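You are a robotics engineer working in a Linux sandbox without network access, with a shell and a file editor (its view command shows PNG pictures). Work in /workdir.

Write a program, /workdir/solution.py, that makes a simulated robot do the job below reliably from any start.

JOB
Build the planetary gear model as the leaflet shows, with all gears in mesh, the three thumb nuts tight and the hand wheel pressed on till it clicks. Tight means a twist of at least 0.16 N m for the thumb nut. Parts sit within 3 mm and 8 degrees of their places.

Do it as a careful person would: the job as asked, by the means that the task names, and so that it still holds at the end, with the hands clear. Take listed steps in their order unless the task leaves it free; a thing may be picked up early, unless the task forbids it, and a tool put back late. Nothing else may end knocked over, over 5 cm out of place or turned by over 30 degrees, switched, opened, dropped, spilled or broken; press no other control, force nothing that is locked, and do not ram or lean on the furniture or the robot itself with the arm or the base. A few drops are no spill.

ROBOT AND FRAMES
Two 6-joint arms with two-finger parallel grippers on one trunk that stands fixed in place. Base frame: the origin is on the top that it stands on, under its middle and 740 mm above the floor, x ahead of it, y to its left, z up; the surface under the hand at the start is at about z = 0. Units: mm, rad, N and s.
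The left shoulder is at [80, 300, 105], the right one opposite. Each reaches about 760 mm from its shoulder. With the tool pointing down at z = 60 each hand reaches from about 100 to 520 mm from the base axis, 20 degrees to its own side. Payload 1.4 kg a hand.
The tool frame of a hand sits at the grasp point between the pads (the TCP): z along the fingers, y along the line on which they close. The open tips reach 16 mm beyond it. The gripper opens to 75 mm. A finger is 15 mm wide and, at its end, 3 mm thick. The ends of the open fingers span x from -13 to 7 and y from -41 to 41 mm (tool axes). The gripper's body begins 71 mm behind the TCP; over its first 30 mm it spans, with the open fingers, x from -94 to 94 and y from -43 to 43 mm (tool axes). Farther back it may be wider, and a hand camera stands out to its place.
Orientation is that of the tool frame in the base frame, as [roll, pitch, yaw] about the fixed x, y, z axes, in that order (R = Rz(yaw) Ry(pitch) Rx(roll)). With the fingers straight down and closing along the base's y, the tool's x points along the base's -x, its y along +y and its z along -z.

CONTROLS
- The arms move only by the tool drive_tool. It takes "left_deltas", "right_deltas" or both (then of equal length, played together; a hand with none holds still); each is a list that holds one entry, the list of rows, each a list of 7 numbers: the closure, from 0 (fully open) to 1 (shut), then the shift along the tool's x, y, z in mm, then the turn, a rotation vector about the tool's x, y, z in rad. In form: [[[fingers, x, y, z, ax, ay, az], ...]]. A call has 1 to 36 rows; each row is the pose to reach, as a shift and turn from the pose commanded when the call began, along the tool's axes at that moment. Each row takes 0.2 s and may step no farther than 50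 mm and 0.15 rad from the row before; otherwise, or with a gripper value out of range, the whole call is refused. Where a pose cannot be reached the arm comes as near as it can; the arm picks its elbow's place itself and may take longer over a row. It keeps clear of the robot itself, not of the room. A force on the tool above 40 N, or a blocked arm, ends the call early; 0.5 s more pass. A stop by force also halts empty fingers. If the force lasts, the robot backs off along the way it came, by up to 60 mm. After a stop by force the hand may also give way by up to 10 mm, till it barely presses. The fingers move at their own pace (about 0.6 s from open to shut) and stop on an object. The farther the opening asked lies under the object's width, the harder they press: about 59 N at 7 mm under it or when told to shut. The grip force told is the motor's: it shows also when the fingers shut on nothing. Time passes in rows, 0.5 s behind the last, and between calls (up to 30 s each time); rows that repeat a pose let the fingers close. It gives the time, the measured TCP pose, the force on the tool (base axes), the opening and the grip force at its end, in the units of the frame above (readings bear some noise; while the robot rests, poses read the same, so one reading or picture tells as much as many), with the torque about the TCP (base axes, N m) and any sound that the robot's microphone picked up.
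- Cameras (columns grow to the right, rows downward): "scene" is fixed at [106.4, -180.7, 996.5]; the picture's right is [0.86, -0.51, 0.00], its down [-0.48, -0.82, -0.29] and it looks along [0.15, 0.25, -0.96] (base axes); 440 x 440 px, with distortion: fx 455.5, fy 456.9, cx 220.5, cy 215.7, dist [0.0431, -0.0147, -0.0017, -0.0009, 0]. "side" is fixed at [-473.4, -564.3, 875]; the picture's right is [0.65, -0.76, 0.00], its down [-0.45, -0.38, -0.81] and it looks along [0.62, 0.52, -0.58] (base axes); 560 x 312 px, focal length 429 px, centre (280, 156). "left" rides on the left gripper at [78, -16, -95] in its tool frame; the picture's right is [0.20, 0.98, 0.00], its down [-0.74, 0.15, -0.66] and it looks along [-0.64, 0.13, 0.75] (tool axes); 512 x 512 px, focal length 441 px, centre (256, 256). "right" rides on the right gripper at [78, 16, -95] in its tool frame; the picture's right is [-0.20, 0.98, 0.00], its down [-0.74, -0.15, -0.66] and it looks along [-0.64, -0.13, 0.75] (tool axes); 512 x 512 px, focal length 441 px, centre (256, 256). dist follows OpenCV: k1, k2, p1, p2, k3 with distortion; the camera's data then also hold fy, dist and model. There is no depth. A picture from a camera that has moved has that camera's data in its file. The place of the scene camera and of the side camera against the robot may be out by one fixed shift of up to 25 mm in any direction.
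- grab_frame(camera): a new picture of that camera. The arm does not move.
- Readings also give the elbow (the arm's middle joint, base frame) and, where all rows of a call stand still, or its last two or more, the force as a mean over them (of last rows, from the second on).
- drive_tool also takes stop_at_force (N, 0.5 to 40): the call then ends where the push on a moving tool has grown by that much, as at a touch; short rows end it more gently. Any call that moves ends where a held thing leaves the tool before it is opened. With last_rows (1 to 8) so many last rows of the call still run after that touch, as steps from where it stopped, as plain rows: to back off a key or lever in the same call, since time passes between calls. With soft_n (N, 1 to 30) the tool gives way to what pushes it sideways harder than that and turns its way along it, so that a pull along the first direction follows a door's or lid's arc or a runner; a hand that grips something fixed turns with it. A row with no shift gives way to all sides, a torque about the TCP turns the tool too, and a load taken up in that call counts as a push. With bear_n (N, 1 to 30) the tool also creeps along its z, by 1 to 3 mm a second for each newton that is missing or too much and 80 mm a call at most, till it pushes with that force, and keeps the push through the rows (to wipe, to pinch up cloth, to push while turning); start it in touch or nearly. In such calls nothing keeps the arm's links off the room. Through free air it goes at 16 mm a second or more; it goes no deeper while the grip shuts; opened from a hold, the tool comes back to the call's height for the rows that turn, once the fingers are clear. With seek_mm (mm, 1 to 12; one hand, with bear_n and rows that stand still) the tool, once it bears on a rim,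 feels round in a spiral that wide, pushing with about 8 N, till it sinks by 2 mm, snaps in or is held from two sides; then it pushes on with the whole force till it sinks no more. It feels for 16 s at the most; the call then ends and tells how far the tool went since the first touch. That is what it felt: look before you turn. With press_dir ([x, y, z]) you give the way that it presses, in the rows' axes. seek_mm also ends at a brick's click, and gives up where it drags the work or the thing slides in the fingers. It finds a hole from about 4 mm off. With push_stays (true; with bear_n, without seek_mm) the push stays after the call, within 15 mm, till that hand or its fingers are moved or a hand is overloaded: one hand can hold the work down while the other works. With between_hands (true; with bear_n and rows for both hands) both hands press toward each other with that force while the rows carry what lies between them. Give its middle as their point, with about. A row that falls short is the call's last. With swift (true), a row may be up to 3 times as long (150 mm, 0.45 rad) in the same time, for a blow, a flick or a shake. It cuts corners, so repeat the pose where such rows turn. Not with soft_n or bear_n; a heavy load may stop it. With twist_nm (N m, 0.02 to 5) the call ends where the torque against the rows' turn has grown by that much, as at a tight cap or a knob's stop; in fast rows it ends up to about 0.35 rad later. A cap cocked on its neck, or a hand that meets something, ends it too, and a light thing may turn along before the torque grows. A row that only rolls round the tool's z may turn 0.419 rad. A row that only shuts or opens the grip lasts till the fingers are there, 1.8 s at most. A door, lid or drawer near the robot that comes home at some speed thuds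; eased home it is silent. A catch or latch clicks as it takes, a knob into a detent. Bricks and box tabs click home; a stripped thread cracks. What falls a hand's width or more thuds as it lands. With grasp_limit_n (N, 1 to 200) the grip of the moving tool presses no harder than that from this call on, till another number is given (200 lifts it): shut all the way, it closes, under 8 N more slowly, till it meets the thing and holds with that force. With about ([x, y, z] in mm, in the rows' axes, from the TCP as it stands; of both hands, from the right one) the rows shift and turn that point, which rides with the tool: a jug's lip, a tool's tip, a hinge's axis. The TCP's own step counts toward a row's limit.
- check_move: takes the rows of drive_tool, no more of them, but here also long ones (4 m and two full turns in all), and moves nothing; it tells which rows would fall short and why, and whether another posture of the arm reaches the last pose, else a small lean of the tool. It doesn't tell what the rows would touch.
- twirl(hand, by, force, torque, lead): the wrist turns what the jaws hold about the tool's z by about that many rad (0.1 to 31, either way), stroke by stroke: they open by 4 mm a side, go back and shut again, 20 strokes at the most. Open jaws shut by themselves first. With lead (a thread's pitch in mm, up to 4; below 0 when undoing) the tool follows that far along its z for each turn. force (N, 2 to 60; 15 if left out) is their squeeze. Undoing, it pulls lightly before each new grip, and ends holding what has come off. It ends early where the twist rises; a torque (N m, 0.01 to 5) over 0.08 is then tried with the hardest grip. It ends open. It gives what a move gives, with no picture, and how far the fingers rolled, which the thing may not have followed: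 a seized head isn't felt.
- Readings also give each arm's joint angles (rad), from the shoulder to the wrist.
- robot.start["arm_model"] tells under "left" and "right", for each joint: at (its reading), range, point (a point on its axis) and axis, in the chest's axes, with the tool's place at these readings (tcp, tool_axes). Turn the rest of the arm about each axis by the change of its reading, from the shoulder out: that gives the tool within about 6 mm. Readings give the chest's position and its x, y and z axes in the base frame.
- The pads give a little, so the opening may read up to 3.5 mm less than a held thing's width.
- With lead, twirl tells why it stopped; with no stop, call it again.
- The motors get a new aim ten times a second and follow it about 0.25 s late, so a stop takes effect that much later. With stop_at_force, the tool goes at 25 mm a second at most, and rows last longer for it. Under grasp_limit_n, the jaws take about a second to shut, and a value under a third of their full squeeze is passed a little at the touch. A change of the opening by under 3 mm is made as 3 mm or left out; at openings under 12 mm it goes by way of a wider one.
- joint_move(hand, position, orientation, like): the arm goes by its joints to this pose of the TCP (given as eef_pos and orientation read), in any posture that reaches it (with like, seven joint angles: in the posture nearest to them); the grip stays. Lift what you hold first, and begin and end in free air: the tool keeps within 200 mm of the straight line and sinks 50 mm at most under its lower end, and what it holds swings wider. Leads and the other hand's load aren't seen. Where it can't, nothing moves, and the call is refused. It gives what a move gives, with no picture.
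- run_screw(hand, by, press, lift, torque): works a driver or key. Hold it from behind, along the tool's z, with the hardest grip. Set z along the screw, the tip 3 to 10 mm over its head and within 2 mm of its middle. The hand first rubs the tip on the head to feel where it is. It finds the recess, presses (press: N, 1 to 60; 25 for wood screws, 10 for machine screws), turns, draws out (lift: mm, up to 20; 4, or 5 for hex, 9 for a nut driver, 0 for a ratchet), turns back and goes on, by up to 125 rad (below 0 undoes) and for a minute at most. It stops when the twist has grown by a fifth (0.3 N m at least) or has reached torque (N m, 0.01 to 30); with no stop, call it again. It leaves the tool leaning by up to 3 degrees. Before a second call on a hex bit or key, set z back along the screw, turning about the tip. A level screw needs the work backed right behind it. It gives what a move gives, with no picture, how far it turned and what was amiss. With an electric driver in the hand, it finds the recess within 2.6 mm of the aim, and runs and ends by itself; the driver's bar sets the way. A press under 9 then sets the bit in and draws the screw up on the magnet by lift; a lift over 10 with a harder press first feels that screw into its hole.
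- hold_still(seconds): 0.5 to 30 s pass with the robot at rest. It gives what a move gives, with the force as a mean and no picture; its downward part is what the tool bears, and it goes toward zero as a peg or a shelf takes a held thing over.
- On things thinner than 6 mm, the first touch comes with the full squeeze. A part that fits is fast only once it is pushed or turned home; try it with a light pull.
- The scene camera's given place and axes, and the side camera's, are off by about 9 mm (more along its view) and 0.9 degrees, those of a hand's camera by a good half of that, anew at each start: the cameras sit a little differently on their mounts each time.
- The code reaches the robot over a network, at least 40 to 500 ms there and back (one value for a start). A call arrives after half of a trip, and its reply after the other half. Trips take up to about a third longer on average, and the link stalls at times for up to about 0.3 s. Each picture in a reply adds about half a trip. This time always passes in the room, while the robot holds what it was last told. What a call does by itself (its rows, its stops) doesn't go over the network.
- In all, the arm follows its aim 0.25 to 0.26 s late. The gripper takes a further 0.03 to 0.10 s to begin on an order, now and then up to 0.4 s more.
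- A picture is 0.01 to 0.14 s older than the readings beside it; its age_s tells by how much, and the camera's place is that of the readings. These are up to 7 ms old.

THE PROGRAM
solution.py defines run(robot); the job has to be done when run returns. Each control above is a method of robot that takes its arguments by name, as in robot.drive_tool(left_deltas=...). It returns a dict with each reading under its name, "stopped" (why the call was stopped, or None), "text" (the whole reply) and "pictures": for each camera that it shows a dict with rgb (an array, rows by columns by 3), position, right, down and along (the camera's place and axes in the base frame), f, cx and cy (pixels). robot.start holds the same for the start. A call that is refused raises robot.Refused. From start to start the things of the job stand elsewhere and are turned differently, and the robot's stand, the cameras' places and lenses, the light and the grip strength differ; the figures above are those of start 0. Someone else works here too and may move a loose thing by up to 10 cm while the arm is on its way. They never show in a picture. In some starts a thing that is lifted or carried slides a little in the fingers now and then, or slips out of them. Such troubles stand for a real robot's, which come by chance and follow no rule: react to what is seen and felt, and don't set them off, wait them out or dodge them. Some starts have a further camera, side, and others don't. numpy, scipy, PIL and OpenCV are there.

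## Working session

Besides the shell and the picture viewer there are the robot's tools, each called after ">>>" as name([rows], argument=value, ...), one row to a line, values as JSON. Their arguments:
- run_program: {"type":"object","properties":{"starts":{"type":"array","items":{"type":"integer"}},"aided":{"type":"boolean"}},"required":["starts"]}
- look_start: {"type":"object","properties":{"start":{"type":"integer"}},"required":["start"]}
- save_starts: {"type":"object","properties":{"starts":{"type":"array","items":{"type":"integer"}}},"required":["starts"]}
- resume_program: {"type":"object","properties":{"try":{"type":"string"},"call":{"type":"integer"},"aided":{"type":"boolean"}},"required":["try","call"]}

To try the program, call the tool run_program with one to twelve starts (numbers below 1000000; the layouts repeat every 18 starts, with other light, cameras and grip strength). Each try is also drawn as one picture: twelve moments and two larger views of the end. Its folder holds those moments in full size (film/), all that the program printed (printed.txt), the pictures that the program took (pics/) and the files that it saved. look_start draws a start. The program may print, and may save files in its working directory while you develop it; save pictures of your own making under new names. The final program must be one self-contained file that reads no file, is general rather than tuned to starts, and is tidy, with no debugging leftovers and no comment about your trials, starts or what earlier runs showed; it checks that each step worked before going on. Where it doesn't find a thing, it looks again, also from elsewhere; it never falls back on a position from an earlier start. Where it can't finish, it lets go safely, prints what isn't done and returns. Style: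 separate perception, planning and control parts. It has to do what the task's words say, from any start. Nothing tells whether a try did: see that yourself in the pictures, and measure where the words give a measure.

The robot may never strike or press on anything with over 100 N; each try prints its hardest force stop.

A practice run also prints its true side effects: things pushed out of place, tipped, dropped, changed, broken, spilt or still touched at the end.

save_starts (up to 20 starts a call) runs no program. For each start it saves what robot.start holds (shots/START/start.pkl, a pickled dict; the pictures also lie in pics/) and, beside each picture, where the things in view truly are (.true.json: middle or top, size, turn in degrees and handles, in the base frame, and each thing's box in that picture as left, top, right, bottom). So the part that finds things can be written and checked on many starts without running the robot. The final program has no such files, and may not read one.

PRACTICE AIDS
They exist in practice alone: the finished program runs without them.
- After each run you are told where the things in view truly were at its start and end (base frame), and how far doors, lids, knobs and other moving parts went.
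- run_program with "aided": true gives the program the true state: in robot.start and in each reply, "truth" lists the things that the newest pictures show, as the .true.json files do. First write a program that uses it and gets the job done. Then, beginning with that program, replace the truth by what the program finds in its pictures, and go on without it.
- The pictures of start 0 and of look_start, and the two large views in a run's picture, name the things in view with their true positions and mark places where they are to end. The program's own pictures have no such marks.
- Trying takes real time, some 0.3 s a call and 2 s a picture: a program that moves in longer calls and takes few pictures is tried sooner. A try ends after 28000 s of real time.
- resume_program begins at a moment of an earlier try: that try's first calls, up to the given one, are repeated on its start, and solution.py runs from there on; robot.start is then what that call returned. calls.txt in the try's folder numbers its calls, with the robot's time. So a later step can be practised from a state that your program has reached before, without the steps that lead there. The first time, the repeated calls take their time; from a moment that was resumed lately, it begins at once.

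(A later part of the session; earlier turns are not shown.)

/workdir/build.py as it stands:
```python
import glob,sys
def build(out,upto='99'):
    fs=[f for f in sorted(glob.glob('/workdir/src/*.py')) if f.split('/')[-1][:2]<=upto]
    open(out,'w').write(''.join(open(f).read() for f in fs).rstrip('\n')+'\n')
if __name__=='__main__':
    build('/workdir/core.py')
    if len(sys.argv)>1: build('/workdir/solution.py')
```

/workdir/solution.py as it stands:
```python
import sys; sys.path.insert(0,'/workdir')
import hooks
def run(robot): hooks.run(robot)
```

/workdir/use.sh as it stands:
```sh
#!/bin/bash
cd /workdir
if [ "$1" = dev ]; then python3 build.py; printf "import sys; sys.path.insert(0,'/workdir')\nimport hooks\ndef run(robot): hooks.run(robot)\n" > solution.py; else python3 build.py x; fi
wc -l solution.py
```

```bash
cd /workdir && cat src/30*.py
```

```text
# ======================================================================
# Perception: edges in pictures, and shapes fitted to them
# ======================================================================

def sample(image, uv):
    grid = uv.reshape(uv.shape[0], -1, 2).astype(np.float32)
    return cv2.remap(image, grid, None, cv2.INTER_LINEAR, borderMode=cv2.BORDER_REPLICATE).reshape(*uv.shape[:-1], -1)


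def oriented_edges(image, where):
    """Twelve maps of how plain an edge is, from 0 to 255; the normal of map k points at k * 15 degrees."""
    gx, gy = (cv2.Scharr(image, -1, *d, scale=1 / 32) for d in ((1, 0), (0, 1)))
    xx, xy, yy = (cv2.transform(a * b, np.full((1, 3), 1 / 3)) for a, b in ((gx, gx), (gx, gy), (gy, gy)))
    gain = where / (cv2.blur(image.mean(2), (3, 3)) + 25)
    maps = np.empty((12, *xx.shape), np.uint8)
    for k in range(6):
        c, s, _ = np.float32(ray(k * PI / 12))
        across = np.maximum(c * c * xx + 2 * c * s * xy + s * s * yy, 0)
        excess = np.sqrt(across) - np.sqrt(np.maximum(xx + yy - across, 0))
        for index, sign in ((k, 1), (k + 6, -1)):
            grade = np.maximum(sign * excess - 0.5, 0) * gain
            maps[index] = 255 * grade / (grade + 0.05)
    return maps


def facing_of(angle):
    return np.round(angle * 12 / PI).astype(int) % 12


def smeared(maps, blur):
    reach = cv2.getStructuringElement(cv2.MORPH_ELLIPSE, (2 * (blur // 2) + 1,) * 2)
    return np.array([cv2.GaussianBlur(cv2.dilate(m, reach), (0, 0), 0.6 * blur) for m in maps])


@dataclass
class Fit:
    """A shape fitted to a picture. The edges' cost of a twist x from `pose` is x'Hx - 2b'x."""
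    pose: np.ndarray        # in the camera's frame
    H: np.ndarray
    b: np.ndarray
    score: float            # how well the visible outline lies on edges, 0 to 1
    seen: float             # the share of the outline that is in view


class Picture:
    def __init__(self, frame, balance=1.0):
        self.frame, self.rgb, self.f = frame, frame["rgb"], frame["f"]
        self.centre = np.array([frame["cx"], frame["cy"]]) - 0.5
        axes = np.stack([frame["right"], frame["down"], frame["along"]], 1)
        self.reported = pose(Rotation.from_matrix(axes).as_matrix(), frame["position"])
        self.clear = np.ones(self.rgb.shape[:2], bool)
        self.balance, self.maps = balance, {}

    @cached_property
    def image(self):
        return cv2.GaussianBlur(np.float32(self.rgb * self.balance), (0, 0), 0.6)

    @cached_property
    def slopes(self):
        return [cv2.Scharr(self.image, -1, *d, scale=1 / 32) for d in ((1, 0), (0, 1))]

    @cached_property
    def light(self):
        return cv2.GaussianBlur(self.image.mean(2), (0, 0), 2)

    def forget(self):
        """Frees the memory that the derived images take."""
        self.maps = {}
        for name in ("image", "slopes", "light"):
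            self.__dict__.pop(name, None)

    def project(self, points):
        return self.centre + self.f * points[..., :2] / np.maximum(points[..., 2:], 1)

    def mask_gripper(self, mount, opening):
        pieces = [[(x, y, z) for x in (8, -60) for y in (-60, 60) for z in (-64, -85)]]
        for side in (1, -1):
            pieces += [on_finger(p, side, opening) for p in (FINGER[1:6], np.r_[FINGER[[0, 1, 5, 6, 7]], FINGER_ROOT])]
        mask = np.zeros(self.clear.shape, np.uint8)
        for piece in pieces:
            cv2.fillConvexPoly(mask, cv2.convexHull(np.round(self.project(apply(inverse(mount), piece))).astype(np.int32)), 1)
        self.clear = cv2.dilate(mask, np.ones((7, 7), np.uint8)) == 0

    def shows(self, uv):
        size = np.array(self.clear.shape[::-1])
        at = np.clip(np.round(uv), 0, size - 1).astype(int)
        return ((at > 1) & (at < size - 2)).all(-1) & self.clear[at[..., 1], at[..., 0]]

    def trace(self, T, edges):
        """Edges as points in the camera's frame, their pixels and their normals in the picture."""
        points = apply(T, edges[:, :3])
        uv = self.project(points)
        t = self.project(points + 0.1 * edges[:, 3:] @ T[:3, :3].T) - uv
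        return points, uv, t[:, ::-1] * (-1, 1) / (norm(t, axis=1)[:, None] + 1e-9)

    def contrast(self, uv, normal, along=(0.0,), dark=False):
        """Strength of the edges with these normals at these pixels: raw, and graded from 0 to 1.

        With `dark`, only edges count whose darker side is the one the normal points to."""
        tangent = normal[..., ::-1] * (-1, 1)
        gx, gy = (np.mean([sample(g, uv + k * tangent) for k in along], 0) for g in self.slopes)
        across, aslant = (np.sqrt(np.mean((gx * d[..., :1] + gy * d[..., 1:]) ** 2, -1)) for d in (normal, tangent))
        grade = np.maximum(across - aslant - 0.4, 0) / (sample(self.light, uv)[..., 0] + 25)
        if dark:
            grade *= np.sum(gx * normal[..., :1] + gy * normal[..., 1:], -1) < 0
        return across, grade / (grade + 0.04) * self.shows(uv)

    def nearest_edges(self, uv, normal, reach, dark):
        """For each pixel, the offset along its normal to the likeliest edge, and that edge's grade."""
        steps = np.arange(-reach - 0.5, reach + 0.51, 0.5)
        raw, grade = self.contrast(uv[:, None] + steps[:, None] * normal[:, None], normal[:, None], (-1, 0, 1), dark)
        a, b, c = raw[:, :-2], raw[:, 1:-1], raw[:, 2:]
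        grade = grade[:, 1:-1] * ((b >= a) & (b > c))
        offset = steps[1:-1] + np.clip(0.25 * (a - c) / np.minimum(a - 2 * b + c, -1e-6), -0.5, 0.5)
        best = np.arange(len(uv)), np.argmax(grade * np.exp(-(offset / reach) ** 2), 1)
        return offset[best], grade[best]

    def visible(self, shape, T, others=(), spacing=3.0, slop=1.0):
        """The edges of a shape at T that should be in view, and their share of its outline."""
        eye = inverse(T)[:3, 3]
        edges = shape.outline(eye, spacing * norm(eye) / self.f)
        points = apply(T, edges[:, :3])
        keep = self.shows(self.project(points)) & (points[:, 2] > 20)
        for other, place in others:
            back = inverse(place)
            keep &= ~other.hides(apply(back, points), back[:3, 3], slop)
        return edges[keep], keep.mean() if len(keep) else 0.0

    def sensitivity(self, T, edges, points, normal):
        """How far each edge moves along its normal, in pixels, for a twist of the shape."""
        g = self.f / points[:, 2:] * np.c_[normal, -np.sum(normal * points[:, :2], 1) / points[:, 2]] @ T[:3, :3]
        return np.c_[g, np.cross(edges[:, :3], g)]

    def edge_maps(self, blur):
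        if blur not in self.maps:
            self.maps[blur] = smeared(self.edge_maps(0), blur) if blur else oriented_edges(self.image, self.clear)
        return self.maps[blur]

    def match(self, uv, normal, blur):
        """How well each of many outlines lies on edges with these normals, from 0 to 1."""
        at = np.clip(np.round(uv), 0, self.clear.shape[0] - 1).astype(int)
        return self.edge_maps(blur)[facing_of(bearing_of(normal.T)), at[..., 1], at[..., 0]].mean(1) / 255

    def slide(self, shape, T, reach, others):
        """Shifts a shape across the line of sight to where it meets most edges. Gives the score and the pose."""
        edges, seen = self.visible(shape, T, others, spacing=5.0)
        if seen < 0.5:
            return 0.0, T
        _, uv, normal = self.trace(T, edges)
        shifts = np.stack(np.meshgrid(*[np.linspace(-reach, reach, 15)] * 2), -1).reshape(-1, 2)
        scores = self.match(uv + shifts[:, None] * self.f / T[2, 3], normal, 2)
        return scores.max(), shift(*shifts[scores.argmax()]) @ T

    def search(self, shape, T, covariance, others=(), count=400):
        """The pose near T at which a shape meets most edges, found by a shrinking random search."""
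        edges = self.visible(shape, T, others)[0]
        if len(edges) < 6:
            return T
        edges = edges[np.linspace(0, len(edges) - 1, min(len(edges), 140)).astype(int)]
        points, _, normal = self.trace(T, edges)
        J = self.sensitivity(T, edges, points, normal)
        stiffness, prior = J.T @ J / len(J), np.linalg.inv(covariance)
        spread = np.sqrt(np.trace(stiffness @ covariance))
        random = np.random.default_rng(0)
        x = random.standard_normal((3 * count, 6)) @ np.linalg.cholesky(covariance).T
        for blur in [b for b in (6, 6, 4, 4) if b < 0.6 * spread] + [2, 2, 1, 1]:
            turned = np.einsum("kij,nj->kni", Rotation.from_rotvec(x[:, 3:]).as_matrix(), edges[:, :3], optimize=True)
            score = self.match(self.project(apply(T, turned + x[:, None, :3])), normal, blur) - 0.003 * np.sum(x @ prior * x, 1)
            best = x[np.argsort(-score)[:count // 16]]
            stride = np.linalg.cholesky(np.linalg.inv(stiffness / (0.4 * blur) ** 2 + 4 * prior))
            x = np.r_[best, np.repeat(best, 16, 0) + random.standard_normal((16 * len(best), 6)) @ stride.T]
        return T @ from_twist(best[0])

    def fit(self, shape, T, prior, reaches=(4, 3, 2, 2), others=(), mean=None):
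        """Fits a shape's pose to the edges near it; `prior` is the information about `mean`, in the shape's frame."""
        mean = T if mean is None else mean
        for reach in reaches:
            edges, seen = self.visible(shape, T, others)
            if len(edges) < 6:
                return Fit(T, np.zeros((6, 6)), np.zeros(6), 0.0, 0.0)
            points, uv, normal = self.trace(T, edges)
            offset, grade = self.nearest_edges(uv, normal, reach, shape.dark)
            J = self.sensitivity(T, edges, points, normal)
            x, away, scale = np.zeros(6), to_twist(inverse(mean) @ T), max(0.6, 0.3 * reach)
            for _ in range(4):
                weight = grade / (1 + ((offset - J @ x) / scale) ** 2) ** 2 / scale ** 2
                H, b = J.T @ (J * weight[:, None]), J.T @ (weight * offset)
                x = np.linalg.solve(H + prior, b - prior @ away)
            T = T @ from_twist(x)
        score = np.mean(grade * np.exp(-0.5 * ((offset - J @ x) / 0.8) ** 2))
        return Fit(T, H, b - H @ x, score / shape.plainness(inverse(T)[:3, 3]), seen)


def nominal_mount(side):
    """Where a hand's camera is meant to sit, in the tool's frame."""
    s = 1 if side == "left" else -1
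    right, along = np.array([0.203 * s, 0.979, 0]), np.array([-0.643, 0.1333 * s, 0.754])
    return pose(Rotation.from_matrix(np.stack([right, np.cross(along, right), along], 1)).as_matrix(), (77.8, -16 * s, -94.5))


def measure_mount(pictures, side, opening):
    """Where the camera really sits, from the outline of the dark fingers in its pictures."""
    picture = Picture({**pictures[0].frame, "rgb": np.mean([p.rgb for p in pictures], 0)})
    fingers, nominal = Fingers(opening), inverse(nominal_mount(side))
    steps = np.arange(-50.0, 51, 2)
    shifts = np.array(list(itertools.product(steps, steps)))
    light = np.log(picture.image.mean(2) + 15)
    back = adjoint(nominal)
    prior = back.T @ information(5, 5, 5, 0.006, 0.006, 0.006) @ back
    fits = []
    for depth in (-8, 0, 8):
        T = shift(z=depth) @ nominal
        _, uv, normal = picture.trace(T, picture.visible(fingers, T, spacing=8)[0])
        outside, inside = (sample(light, uv[:, None] + shifts + k * normal[:, None]) for k in (-5, 5))
        T = shift(*shifts[np.tanh(2 * (outside - inside)).mean(0).argmax()] * 130 / picture.f) @ T
        fits.append(picture.fit(fingers, T, prior, (10, 7, 5, 4, 3, 2, 2), mean=nominal))
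    return inverse(max(fits, key=lambda f: f.score).pose)


class Ground:
    """A picture laid flat on a level plane, to search it for the faces of parts."""
    RANGE = 480.0

    def __init__(self, picture, camera, z, grain):
        self.z, self.grain = z, grain
        corners = np.array([(u, v, 1.0) for u in (-0.58, 0.58) for v in (-0.58, 0, 0.58)]) @ camera[:3, :3].T
        corners *= ((camera[2, 3] - z) / np.maximum(-corners[:, 2], 0.05))[:, None]
        corners = camera[:2, 3] + corners[:, :2] * np.minimum(1, self.RANGE / norm(corners, axis=1))[:, None]
        self.origin = corners.min(0) - 30
        x, y = (np.arange(a, b, grain, np.float32) for a, b in zip(self.origin, corners.max(0) + 30))
        back = np.float32(inverse(camera) @ shift(z=z))[:3].T
        points = x[:, None] * back[0] + y[:, None, None] * back[1] + back[3]
        uv = picture.project(points)
        self.shown = (picture.shows(uv) & (points[..., 2] > 20) & (norm(points, axis=2) < self.RANGE)).astype(np.uint8)
        self.rgb = sample(cv2.GaussianBlur(picture.image, (0, 0), 0.6 * grain), uv)
        self.grades = oriented_edges(self.rgb, self.shown)

    def total(self, maps, offsets):
        """The mean of these maps, each read at its offset from every cell."""
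        cells = np.round(offsets / self.grain).astype(int)
        h, w = self.shown.shape
        out = np.zeros((h, w), np.uint16)
        for source, (i, j) in zip(maps, cells):
            if abs(i) < w and abs(j) < h:
                out[max(-j, 0):h - max(j, 0), max(-i, 0):w - max(i, 0)] += source[max(j, 0):h + min(j, 0), max(i, 0):w + min(i, 0)]
        return out / np.float32(len(cells))

    def search(self, edges, spots, colour, turns, blur, least, count):
        """Poses of the best matches to a face that has these edges, and this colour at these spots."""
        grades = smeared(self.grades, blur)
        colour = np.uint8(255 * colour(self.rgb)) * self.shown
        best, which = np.zeros((2, *self.shown.shape), np.float32)
        for turn in turns:
            R = rz(turn).T
            facing = facing_of(bearing_of(edges[:, 3:].T) + turn + PI / 2)
            at = (edges[:, :3] @ R)[:, :2]
            if turn == turns[0] or len(turns) > 4:
                shown = np.maximum(self.total([self.shown] * len(at), at), 0.65)
                tint = self.total([colour] * len(spots), (spots @ R)[:, :2]) / shown / 255
            score = self.total([grades[k] for k in facing], at) / shown / 255 * np.minimum(tint, 1)
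            which[score > best] = turn
            best = np.maximum(best, score)
        found = []
        while len(found) < count and best.max() > least:
            j, i = np.unravel_index(best.argmax(), best.shape)
            found.append(pose(rz(which[j, i]), (*(self.origin + self.grain * np.array([i, j])), self.z)))
            cv2.circle(best, (int(i), int(j)), int(min(np.abs(edges[:, :2]).max(), 30) / self.grain) + 1, 0, -1)
        return found


def ramp(x, low, high):
    return np.clip((x - low) / (high - low), 0, 1)


def find_base(picture, camera, base, loose, others=()):
    """The best fit of the base anywhere in a picture, or None. `loose` allows for an uncalibrated camera."""
    ground = Ground(picture, camera, base.levels[0], 3.0)
    bright = np.percentile(ground.rgb.max(2)[ground.shown > 0], 75)

    def slate(rgb):
        return ramp(rgb.max(2) / bright, 1.0, 0.72) * ramp(rgb.min(2) / (rgb.max(2) + 8), 0.5, 0.65)

    square = repeated(line((75, -70, 0), (75, 70, 0), 16), 4)
    spots = np.r_[square[::2, :3] * 0.8, square[1::3, :3] * 0.5]
    prior = information(12, 12, 12, 0.05, 0.05, 0.06) if loose else information(8, 8, 2, 0.01, 0.01, 0.06)
    fits = []
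    for T in ground.search(square, spots, slate, np.arange(0, PI / 2, PI / 36), 3 if loose else 2, 0.1, 2):
        for k in range(4):
            start = inverse(camera) @ T @ pose(rz(k * PI / 2))
            start = picture.search(base, start, np.linalg.inv(prior), others)
            fits.append(picture.fit(base, start, prior, (5, 4, 3, 2, 2), others))
    best = max(fits, key=lambda f: f.score * min(f.seen, 0.6), default=None)
    return best if best and best.score > (0.45 if loose else 0.38) and best.seen > 0.55 else None


def red(rgb):
    return ramp(rgb[..., 1] / (rgb[..., 0] + 1), 0.66, 0.45) * ramp(rgb[..., 0], 20, 40)


def yellow(rgb):
    return ramp((rgb[..., 1] - rgb[..., 2]) / (rgb[..., 0] + 10), 0.27, 0.42)


def white(rgb):
    return ramp(rgb[..., 2] / (rgb[..., 0] + 1), 0.55, 0.72) * ramp(rgb.min(-1), 50, 90)


def black(rgb):
    return ramp(rgb.max(-1), 85, 45) * ramp((rgb[..., 2] + 4) / (rgb[..., 0] + 4), 2.0, 1.4)


def blue(rgb):
    return ramp(rgb[..., 2] / (rgb[..., 0] + 10), 1.25, 1.7)


def amber(rgb):
    return np.maximum(yellow(rgb), ramp((rgb[..., 2] + 2) / (rgb[..., 1] + 2), 0.4, 0.27))


def brass(rgb):
    return np.maximum(amber(rgb), ramp(rgb[..., 0], 130, 200) * ramp(rgb[..., 2] / (rgb[..., 0] + 1), 1.02, 0.92))


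def any_colour(rgb):
    return np.ones(rgb.shape[:-1])


# For each part, the large ones first: the colour of its face, the radius of a circle there
# that has this colour, and the height at which to look for the face.
LOOKS = {RING: (blue, 62.0, 26), BRIDGE: (any_colour, 13.0, 26), WHEEL: (red, 14.0, 26), SUN: (red, 12.0, 12),
         PLANET: (yellow, 11.0, 12), BEARING: (red, 7.7, 20), NUT: (brass, 8.0, 20), SPACER: (white, 6.8, 12),
         SLEEVE: (black, 3.0, 20)}


def face_height(shape):
    return shape.face or shape.height


def steepness(T):
    """The sine of the angle at which the camera looks down on the face of a shape at T."""
    return inverse(T)[2, 3] / norm(T[:3, 3])


def side_colour(shape):
    return {NUT: amber, BEARING: white}.get(shape, LOOKS[shape][0])


def colour_match(picture, shape, T):
    """How well a shape at T (in the camera's frame) has its colour, from 0 to 1."""
    colour, radius, _ = LOOKS[shape]
    spots = arc(radius, face_height(shape) if steepness(T) > 0 else shape.foot, radius / 4)
    if abs(steepness(T)) < (0.92 if shape in (NUT, SLEEVE, SUN) else 0.25):
        *_, radius, bottom, top = max(shape.tubes(), key=lambda tube: tube[5] - tube[4])
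        colour, spots = side_colour(shape), arc(radius, (bottom + top) / 2, 1.0, bearing_of(inverse(T)[:3, 3]), 1.8)
    uv = picture.project(apply(T, spots[:, :3]))
    uv = uv[picture.shows(uv)]
    return float(colour(sample(picture.image, uv[None])).mean()) if len(uv) else 0.5


def fit_shape(picture, shape, T, covariance, others=(), shaded=False):
    """Fits a shape that is believed to be at T, with this covariance. Colours count unless it is in the hand's shade."""
    covariance = np.array(covariance)
    if not shape.period:
        covariance[5] = covariance[:, 5] = 0
        covariance[5, 5] = 1e-8
    start = picture.search(shape, T, covariance, others)
    fit = picture.fit(shape, start, np.linalg.inv(covariance), (3, 2, 2), others, T)
    if shape in LOOKS and not shaded and colour_match(picture, shape, fit.pose) < 0.4:
        fit.score *= 0.5
    return fit


def sighting_doubt(shape, T, tilt):
    """The covariance of a pose that comes from one picture: its distance is the least sure."""
    sight = T[:3, 3] @ T[:3, :3] / norm(T[:3, 3])
    own = np.diag([1.5, 1.5, 1.0, tilt, tilt, 0.1]) ** 2 + np.pad(40 * np.outer(sight, sight), (0, 3))
    return adjoint(shift(*shape.middle)) @ own @ adjoint(shift(*shape.middle)).T


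def fit_tumbled(picture, camera, shape, point, floor, others):
    """The best fit of a shape that rests any way up on a floor, and is seen in the direction of a point."""
    eye, starts = camera[:3, 3], []
    for R in shape.orientations():
        height = floor - shape.lowest(shape.centred(R, 0))
        T = shape.centred(R, eye + (point - eye) * (height - eye[2]) / (point[2] - eye[2]))
        starts.append(picture.slide(shape, inverse(camera) @ T, 4 + min(shape.radius, 25) / 4, others))
    starts = sorted(starts, key=lambda start: -start[0] * min(1.0, 0.5 + colour_match(picture, shape, start[1])))[:5]
    return max((fit_shape(picture, shape, T, sighting_doubt(shape, T, 0.15), others) for _, T in starts), key=lambda fit: fit.score)


def patches(picture, camera, shape, z):
    """Points at height z, in the directions of patches that have a shape's colour and about its size."""
    mask = cv2.morphologyEx(np.uint8((side_colour(shape)(picture.image) > 0.5) & picture.clear), cv2.MORPH_OPEN, np.ones((5, 5)))
    _, _, stats, centres = cv2.connectedComponentsWithStats(mask)
    for area, uv in zip(stats[1:, cv2.CC_STAT_AREA], centres[1:]):
        sight = camera[:3, :3] @ np.r_[(uv - picture.centre) / picture.f, 1]
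        depth = (camera[2, 3] - z) / max(-sight[2], 0.01)
        if depth * norm(sight) < 400 and 0.2 < area * (depth / picture.f / shape.radius) ** 2 / PI < 3:
            yield camera[:3, 3] + depth * sight


def fit_jointly(sights, shape, points):
    """The pose, with its middle at one of these close points, at which a shape meets most edges in several pictures.

    Each sight holds a picture, the world's pose in its camera's frame, and which points it shows. Gives a score and the pose."""
    best, middle = (0.0, None), points.mean(0)
    moves = [picture.project(apply(back, points)) - picture.project(apply(back, middle)) for picture, back, _ in sights]
    for R in shape.orientations():
        total = np.zeros(len(points))
        for (picture, back, shown), move in zip(sights, moves):
            T = back @ shape.centred(R, middle)
            _, uv, normal = picture.trace(T, shape.outline(inverse(T)[:3, 3], 2.5))
            total += shown * picture.match(uv + move[:, None], normal, 3)
        total /= 1 + sum(shown for *_, shown in sights)
        best = max(best, (total.max(), shape.centred(R, points[total.argmax()])), key=lambda item: item[0])
    return best


def detect(picture, camera, shapes, wanted, others=(), raised=0.0, tumbled=False):
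    """Finds parts of these shapes that `others` do not account for, at poses for which `wanted` holds.

    They are taken to be about upright unless `tumbled` is set."""
    grounds, found, others = {}, [], list(others)
    for shape in (s for s in LOOKS if s in shapes):
        colour, radius, z = LOOKS[shape]
        z, grain = z + raised, 2.0 if shape.radius > 21 else 1.25
        if (z, grain) not in grounds:
            grounds[z, grain] = Ground(picture, camera, z, grain)
        edges = shape.edges(1000 * UP, 1.0)
        edges = edges[np.abs(edges[:, 2] - face_height(shape) + 1) < 1.1]
        edges = edges[np.linspace(0, len(edges) - 1, 48).astype(int)]
        turns = np.arange(0, shape.period, PI / 24) if shape.period else [0.0]
        faces = grounds[z, grain].search(edges, arc(radius, 0, radius / 2)[:, :3], colour, turns, 2, 0.2, 7)
        starts = [(T @ shift(z=-face_height(shape)), k < 2) for k, T in enumerate(faces)]
        if tumbled:
            starts += [(shift(*p - shape.middle), True) for p in patches(picture, camera, shape, raised + 3 + shape.middle[2])]
        for T, likely in starts:
            start = inverse(camera) @ T
            if not wanted(shape, T) or picture.visible(shape, start, others, slop=2.5)[1] < 0.5:
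                continue
            fit = fit_shape(picture, shape, start, sighting_doubt(shape, start, 0.015), others)
            if fit.score < 0.66:
                other = (fit_tumbled(picture, camera, shape, apply(T, shape.middle), raised + 2, others) if tumbled and likely
                         else fit_shape(picture, shape, start, sighting_doubt(shape, start, 0.2), others))
                fit = other if other.score > fit.score + 0.08 else fit
            if fit.score > 0.5 and fit.seen > 0.6 and wanted(shape, camera @ fit.pose):
                found.append((shape, fit))
                others.append((shape, fit.pose))
    return found
```

```bash
cd /workdir && cat src/40*.py
```

```text
# ======================================================================
# Perception: one estimate of the arms' true kinematics and of where things lie
# ======================================================================

class ArmModel:
    """An arm's linkage with the errors that its readings do not show."""

    SPREAD = dict(offset=[0.05] * 6, gain=[0.01] * 6, sag=[1e-6, 0.005, 0.005, 0.015, 0.02, 1e-6], play=[0.002] * 6,
                  stretch=[1.5] * 3, foot=[15, 15, 15, 0.007, 0.007], mount=[0.4, 0.3, 0.4, 0.002, 0.002, 0.002])
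    SIGMA = np.concatenate(list(SPREAD.values()))
    MIDDLE = np.array([0.0, -1.0, 1.3, -0.3, 0.0, 0.0])
    PLAY = 0.0015

    def __init__(self, linkage, side, mount):
        self.linkage, self.side, self.seen_mount = linkage, side, mount
        self.balance = np.ones(3)       # gains that make grey things grey in its camera
        self.set(np.zeros(len(self.SIGMA)))

    def set(self, x):
        self.x = x
        parts = np.split(x * self.SIGMA, np.cumsum([len(v) for v in self.SPREAD.values()])[:-1])
        self.offset, self.gain, self.sag, self.play, self.stretch, foot, mount = parts
        self.stand = shift(*self.linkage.foot) @ from_twist(np.r_[foot, 0]) @ shift(*-self.linkage.foot)
        self.mount = self.seen_mount @ from_twist(mount)

    def load(self, u):
        """The torque of the arm's own weight about each joint, roughly, in N m."""
        T, axes, points = self.linkage.chain(u)
        centres = np.r_[(points[1:4] + points[2:5]) / 2, [0.7 * points[5] + 0.3 * T[:3, 3]]]
        carried = np.array([1.2, 1.0, 0.5, 1.0]) * (np.array([1, 2, 3, 5]) >= np.arange(6)[:, None])
        lever = carried @ centres - carried.sum(1)[:, None] * points
        return np.sum(np.cross(lever, -0.00981 * UP) * axes, 1)

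    def joint_error(self, u, slack, load):
        return self.offset + self.gain * (u - self.MIDDLE) + self.sag * load + self.play * slack

    def angles(self, u, slack=0.0):
        """The true joint angles at these readings; `slack` (-1 to 1) tells which way each joint last moved."""
        return u + self.joint_error(u, slack, self.load(u))

    def tool(self, u, slack):
        return self.stand @ self.linkage.chain(self.angles(u, slack), self.stretch)[0]

    def readings(self, T, slack=0.0):
        """The joint readings at which the tool is truly at T, or None."""
        true = u = self.linkage.angles(inverse(self.stand) @ T, self.stretch)
        if true is None:
            return None
        for _ in range(2):
            u = true - self.joint_error(u, slack, self.load(u))
        return u

    def camera(self, u, slack, load):
        """The camera's pose, and how the errors move it (as twists in the world's frame)."""
        T, axes, points = self.linkage.chain(u + self.joint_error(u, slack, load), self.stretch)
        C = self.stand @ T @ self.mount
        joints = np.c_[np.cross(points, axes), axes].T
        links = np.diff(points[1:5], axis=0)
        arm = np.c_[joints, joints * (u - self.MIDDLE), joints * load, joints * slack,
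                    np.c_[links / norm(links, axis=1)[:, None], np.zeros((3, 3))].T]
        J = np.c_[adjoint(self.stand) @ arm, adjoint(shift(*self.linkage.foot))[:, :5], adjoint(C)]
        return C, J * self.SIGMA


@dataclass(eq=False)
class Thing:
    shape: Shape
    pose: np.ndarray
    level: float = None     # the height of what it lies flat on, if that is known
    scores: dict = field(default_factory=dict)

    @property
    def position(self):
        return self.pose[:3, 3]


@dataclass(eq=False)
class View:
    """One picture: the arm's state, what was fitted in it, and the error that is the picture's own."""
    arm: ArmModel
    u: np.ndarray
    slack: np.ndarray
    picture: Picture
    fits: dict = field(default_factory=dict)
    jitter: np.ndarray = field(default_factory=lambda: np.zeros(6))
    number: object = field(default_factory=object)

    @property
    def tool(self):
        return self.arm.tool(self.u, self.slack) @ from_twist(self.jitter)

    @property
    def camera(self):
        return self.tool @ self.arm.mount


class Map:
    """Least-squares estimate over all views. Older views are folded into a Gaussian prior."""

    JITTER = information(0.35, 0.35, 0.35, 0.0018, 0.0018, 0.0018)
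    FLOOR = np.diag([0.05, 0.05, 0.05, 0.002, 0.002, 0.002]) ** 2

    def __init__(self, arms):
        self.arms, self.things, self.views = list(arms), [], []
        size = len(self.arms) * len(ArmModel.SIGMA)
        self.H, self.b, self.covariance = np.eye(size), np.zeros(size), np.eye(size)
        self.anchors = {}

    def columns(self, item):
        n = len(ArmModel.SIGMA)
        if isinstance(item, ArmModel):
            return n * self.arms.index(item) + np.arange(n)
        return n * len(self.arms) + 6 * self.things.index(item) + np.arange(6)

    def add(self, shape, T, spread=(30, 30, 30, 0.5, 0.5, 0.5)):
        thing = Thing(shape, T, shape.levels[0] if isinstance(shape, Base) else None)
        self.things.append(thing)
        self.anchors[thing] = T
        self.H, self.b, self.covariance = np.pad(self.H, (0, 6)), np.pad(self.b, (0, 6)), np.pad(self.covariance, (0, 6))
        self.H[-6:, -6:], self.covariance[-6:, -6:] = information(*spread), np.diag(np.square(spread))
        return thing

    def remove(self, thing):
        """Drops a thing, but keeps what it has told about the arms."""
        if any(thing in view.fits for view in self.views):
            self.fold()
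        out = self.columns(thing)
        self.add_rest(thing, self.H, self.b, self.state()[out])
        keep = np.setdiff1d(np.arange(len(self.b)), out)
        gain = self.H[np.ix_(keep, out)] @ np.linalg.inv(self.H[np.ix_(out, out)])
        self.H, self.b = self.H[np.ix_(keep, keep)] - gain @ self.H[np.ix_(out, keep)], self.b[keep] - gain @ self.b[out]
        self.covariance = self.covariance[np.ix_(keep, keep)]
        self.things.remove(thing)
        del self.anchors[thing]

    def state(self):
        return np.concatenate([arm.x for arm in self.arms] + [to_twist(inverse(self.anchors[t]) @ t.pose) for t in self.things])

    def add_rest(self, thing, H, b, at=np.zeros(6)):
        """Adds the belief that a thing lies flat on its level; `at` is the state in which it has its present pose."""
        if thing.level is not None:
            R = thing.pose[:3, :3]
            J = np.zeros((3, 6))
            J[0, :3], J[1:, 3:] = R[2] / 0.25, -(R @ skew(UP))[:2] / 0.002
            miss = np.r_[(thing.level - thing.position[2]) / 0.25, -R[:2, 2] / 0.002]
            c = self.columns(thing)
            H[np.ix_(c, c)] += J.T @ J
            b[c] += J.T @ (miss + J @ at)

    def choose_levels(self, H, b):
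        """Decides from the pictures alone which parts lie flat, and on what."""
        covariance = np.linalg.inv(H)
        step = covariance @ b
        for thing in (t for t in self.things if not isinstance(t.shape, Base)):
            c = self.columns(thing)
            T = thing.pose @ from_twist(step[c])
            doubt = np.sqrt(np.diag(covariance)[c])
            level = min(thing.shape.levels, key=lambda z: abs(z - T[2, 3]))
            flat = doubt[2] < 1.3 and abs(level - T[2, 3]) < 2 and tilt_of(T) < 0.035 + 2 * min(norm(doubt[3:5]), 0.025)
            thing.level = level if flat else None

    def equations(self, view):
        """The normal equations of a view: over its jitter, then its arm and its things."""
        C, arm = view.arm.camera(view.u, view.slack, view.arm.load(view.u))
        moves = np.c_[adjoint(C @ inverse(view.arm.mount)), arm]
        C = view.camera
        n = moves.shape[1]
        H, b = np.zeros((n + 6 * len(view.fits),) * 2), np.zeros(n + 6 * len(view.fits))
        for k, (thing, fit) in enumerate(view.fits.items()):
            soften = np.linalg.inv(np.eye(6) + fit.H @ self.FLOOR)
            Hk, bk = soften @ fit.H, soften @ fit.b
            error = to_twist(inverse(fit.pose) @ inverse(C) @ thing.pose)
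            weight = 1 / np.sqrt(1 + error @ Hk @ error / 30)
            J = np.c_[-adjoint(inverse(thing.pose)) @ moves, np.eye(6)]
            c = np.r_[:n, n + 6 * k:n + 6 * k + 6]
            H[np.ix_(c, c)] += weight * J.T @ Hk @ J
            b[c] += weight * J.T @ (bk - Hk @ error)
        weight = 1 / (1 + view.jitter @ self.JITTER @ view.jitter / 50)
        H[:6, :6] += weight * self.JITTER
        b[:6] -= weight * self.JITTER @ view.jitter
        own = np.linalg.solve(H[:6, :6], np.c_[H[:6, 6:], b[:6]])
        columns = np.concatenate([self.columns(item) for item in [view.arm, *view.fits]])
        return columns, H[6:, 6:] - H[6:, :6] @ own[:, :-1], b[6:] - H[6:, :6] @ own[:, -1], own

    def solve(self, rounds=2):
        for _ in range(rounds):
            H, b = self.H.copy(), self.b - self.H @ self.state()
            parts = [self.equations(view) for view in self.views]
            for c, Hv, bv, _ in parts:
                H[np.ix_(c, c)] += Hv
                b[c] += bv
            for thing in (t for t in self.things if isinstance(t.shape, Base)):
                self.add_rest(thing, H, b)
            self.choose_levels(H, b)
            for thing in (t for t in self.things if not isinstance(t.shape, Base)):
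                self.add_rest(thing, H, b)
            step = np.linalg.solve(H, b)
            for arm in self.arms:
                arm.set(arm.x + step[self.columns(arm)])
            for thing in self.things:
                thing.pose = thing.pose @ from_twist(step[self.columns(thing)])
            for view, (c, _, _, own) in zip(self.views, parts):
                view.jitter = view.jitter + own[:, -1] - own[:, :-1] @ step[c]
        self.covariance = np.linalg.inv(H)

    def fold(self):
        """Moves all open views into the prior."""
        self.b = self.b - self.H @ self.state()
        self.anchors = {thing: thing.pose for thing in self.things}
        for c, Hv, bv, _ in map(self.equations, self.views):
            self.H[np.ix_(c, c)] += Hv
            self.b[c] += bv
        self.b += self.H @ self.state()
        self.views = []

    def doubt(self, view, thing):
        """Covariance of a thing's pose against a view's camera, in the thing's frame."""
        C, arm = view.arm.camera(view.u, view.slack, view.arm.load(view.u))
        back = adjoint(inverse(thing.pose))
        J, K = np.c_[-back @ arm, np.eye(6)], back @ adjoint(C @ inverse(view.arm.mount))
        c = np.r_[self.columns(view.arm), self.columns(thing)]
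        return J @ self.covariance[np.ix_(c, c)] @ J.T + K @ np.linalg.inv(self.JITTER) @ K.T
```

```bash
cd /workdir && echo full > mode.txt && ./use.sh dev && python3 lint.py && rm -rf old/src_2030 && cp -r src old/src_2030 && df -h /workdir | tail -1
```

```text
3 solution.py
unused globals set()
unknown attrs {'drive_tool', 'Refused', 'grab_frame', 'hold_still', 'start', '__dict__'}
unused attrs {'k', 'y'}
long lines []
/dev/vda        252G   14G   68G  17% /
```

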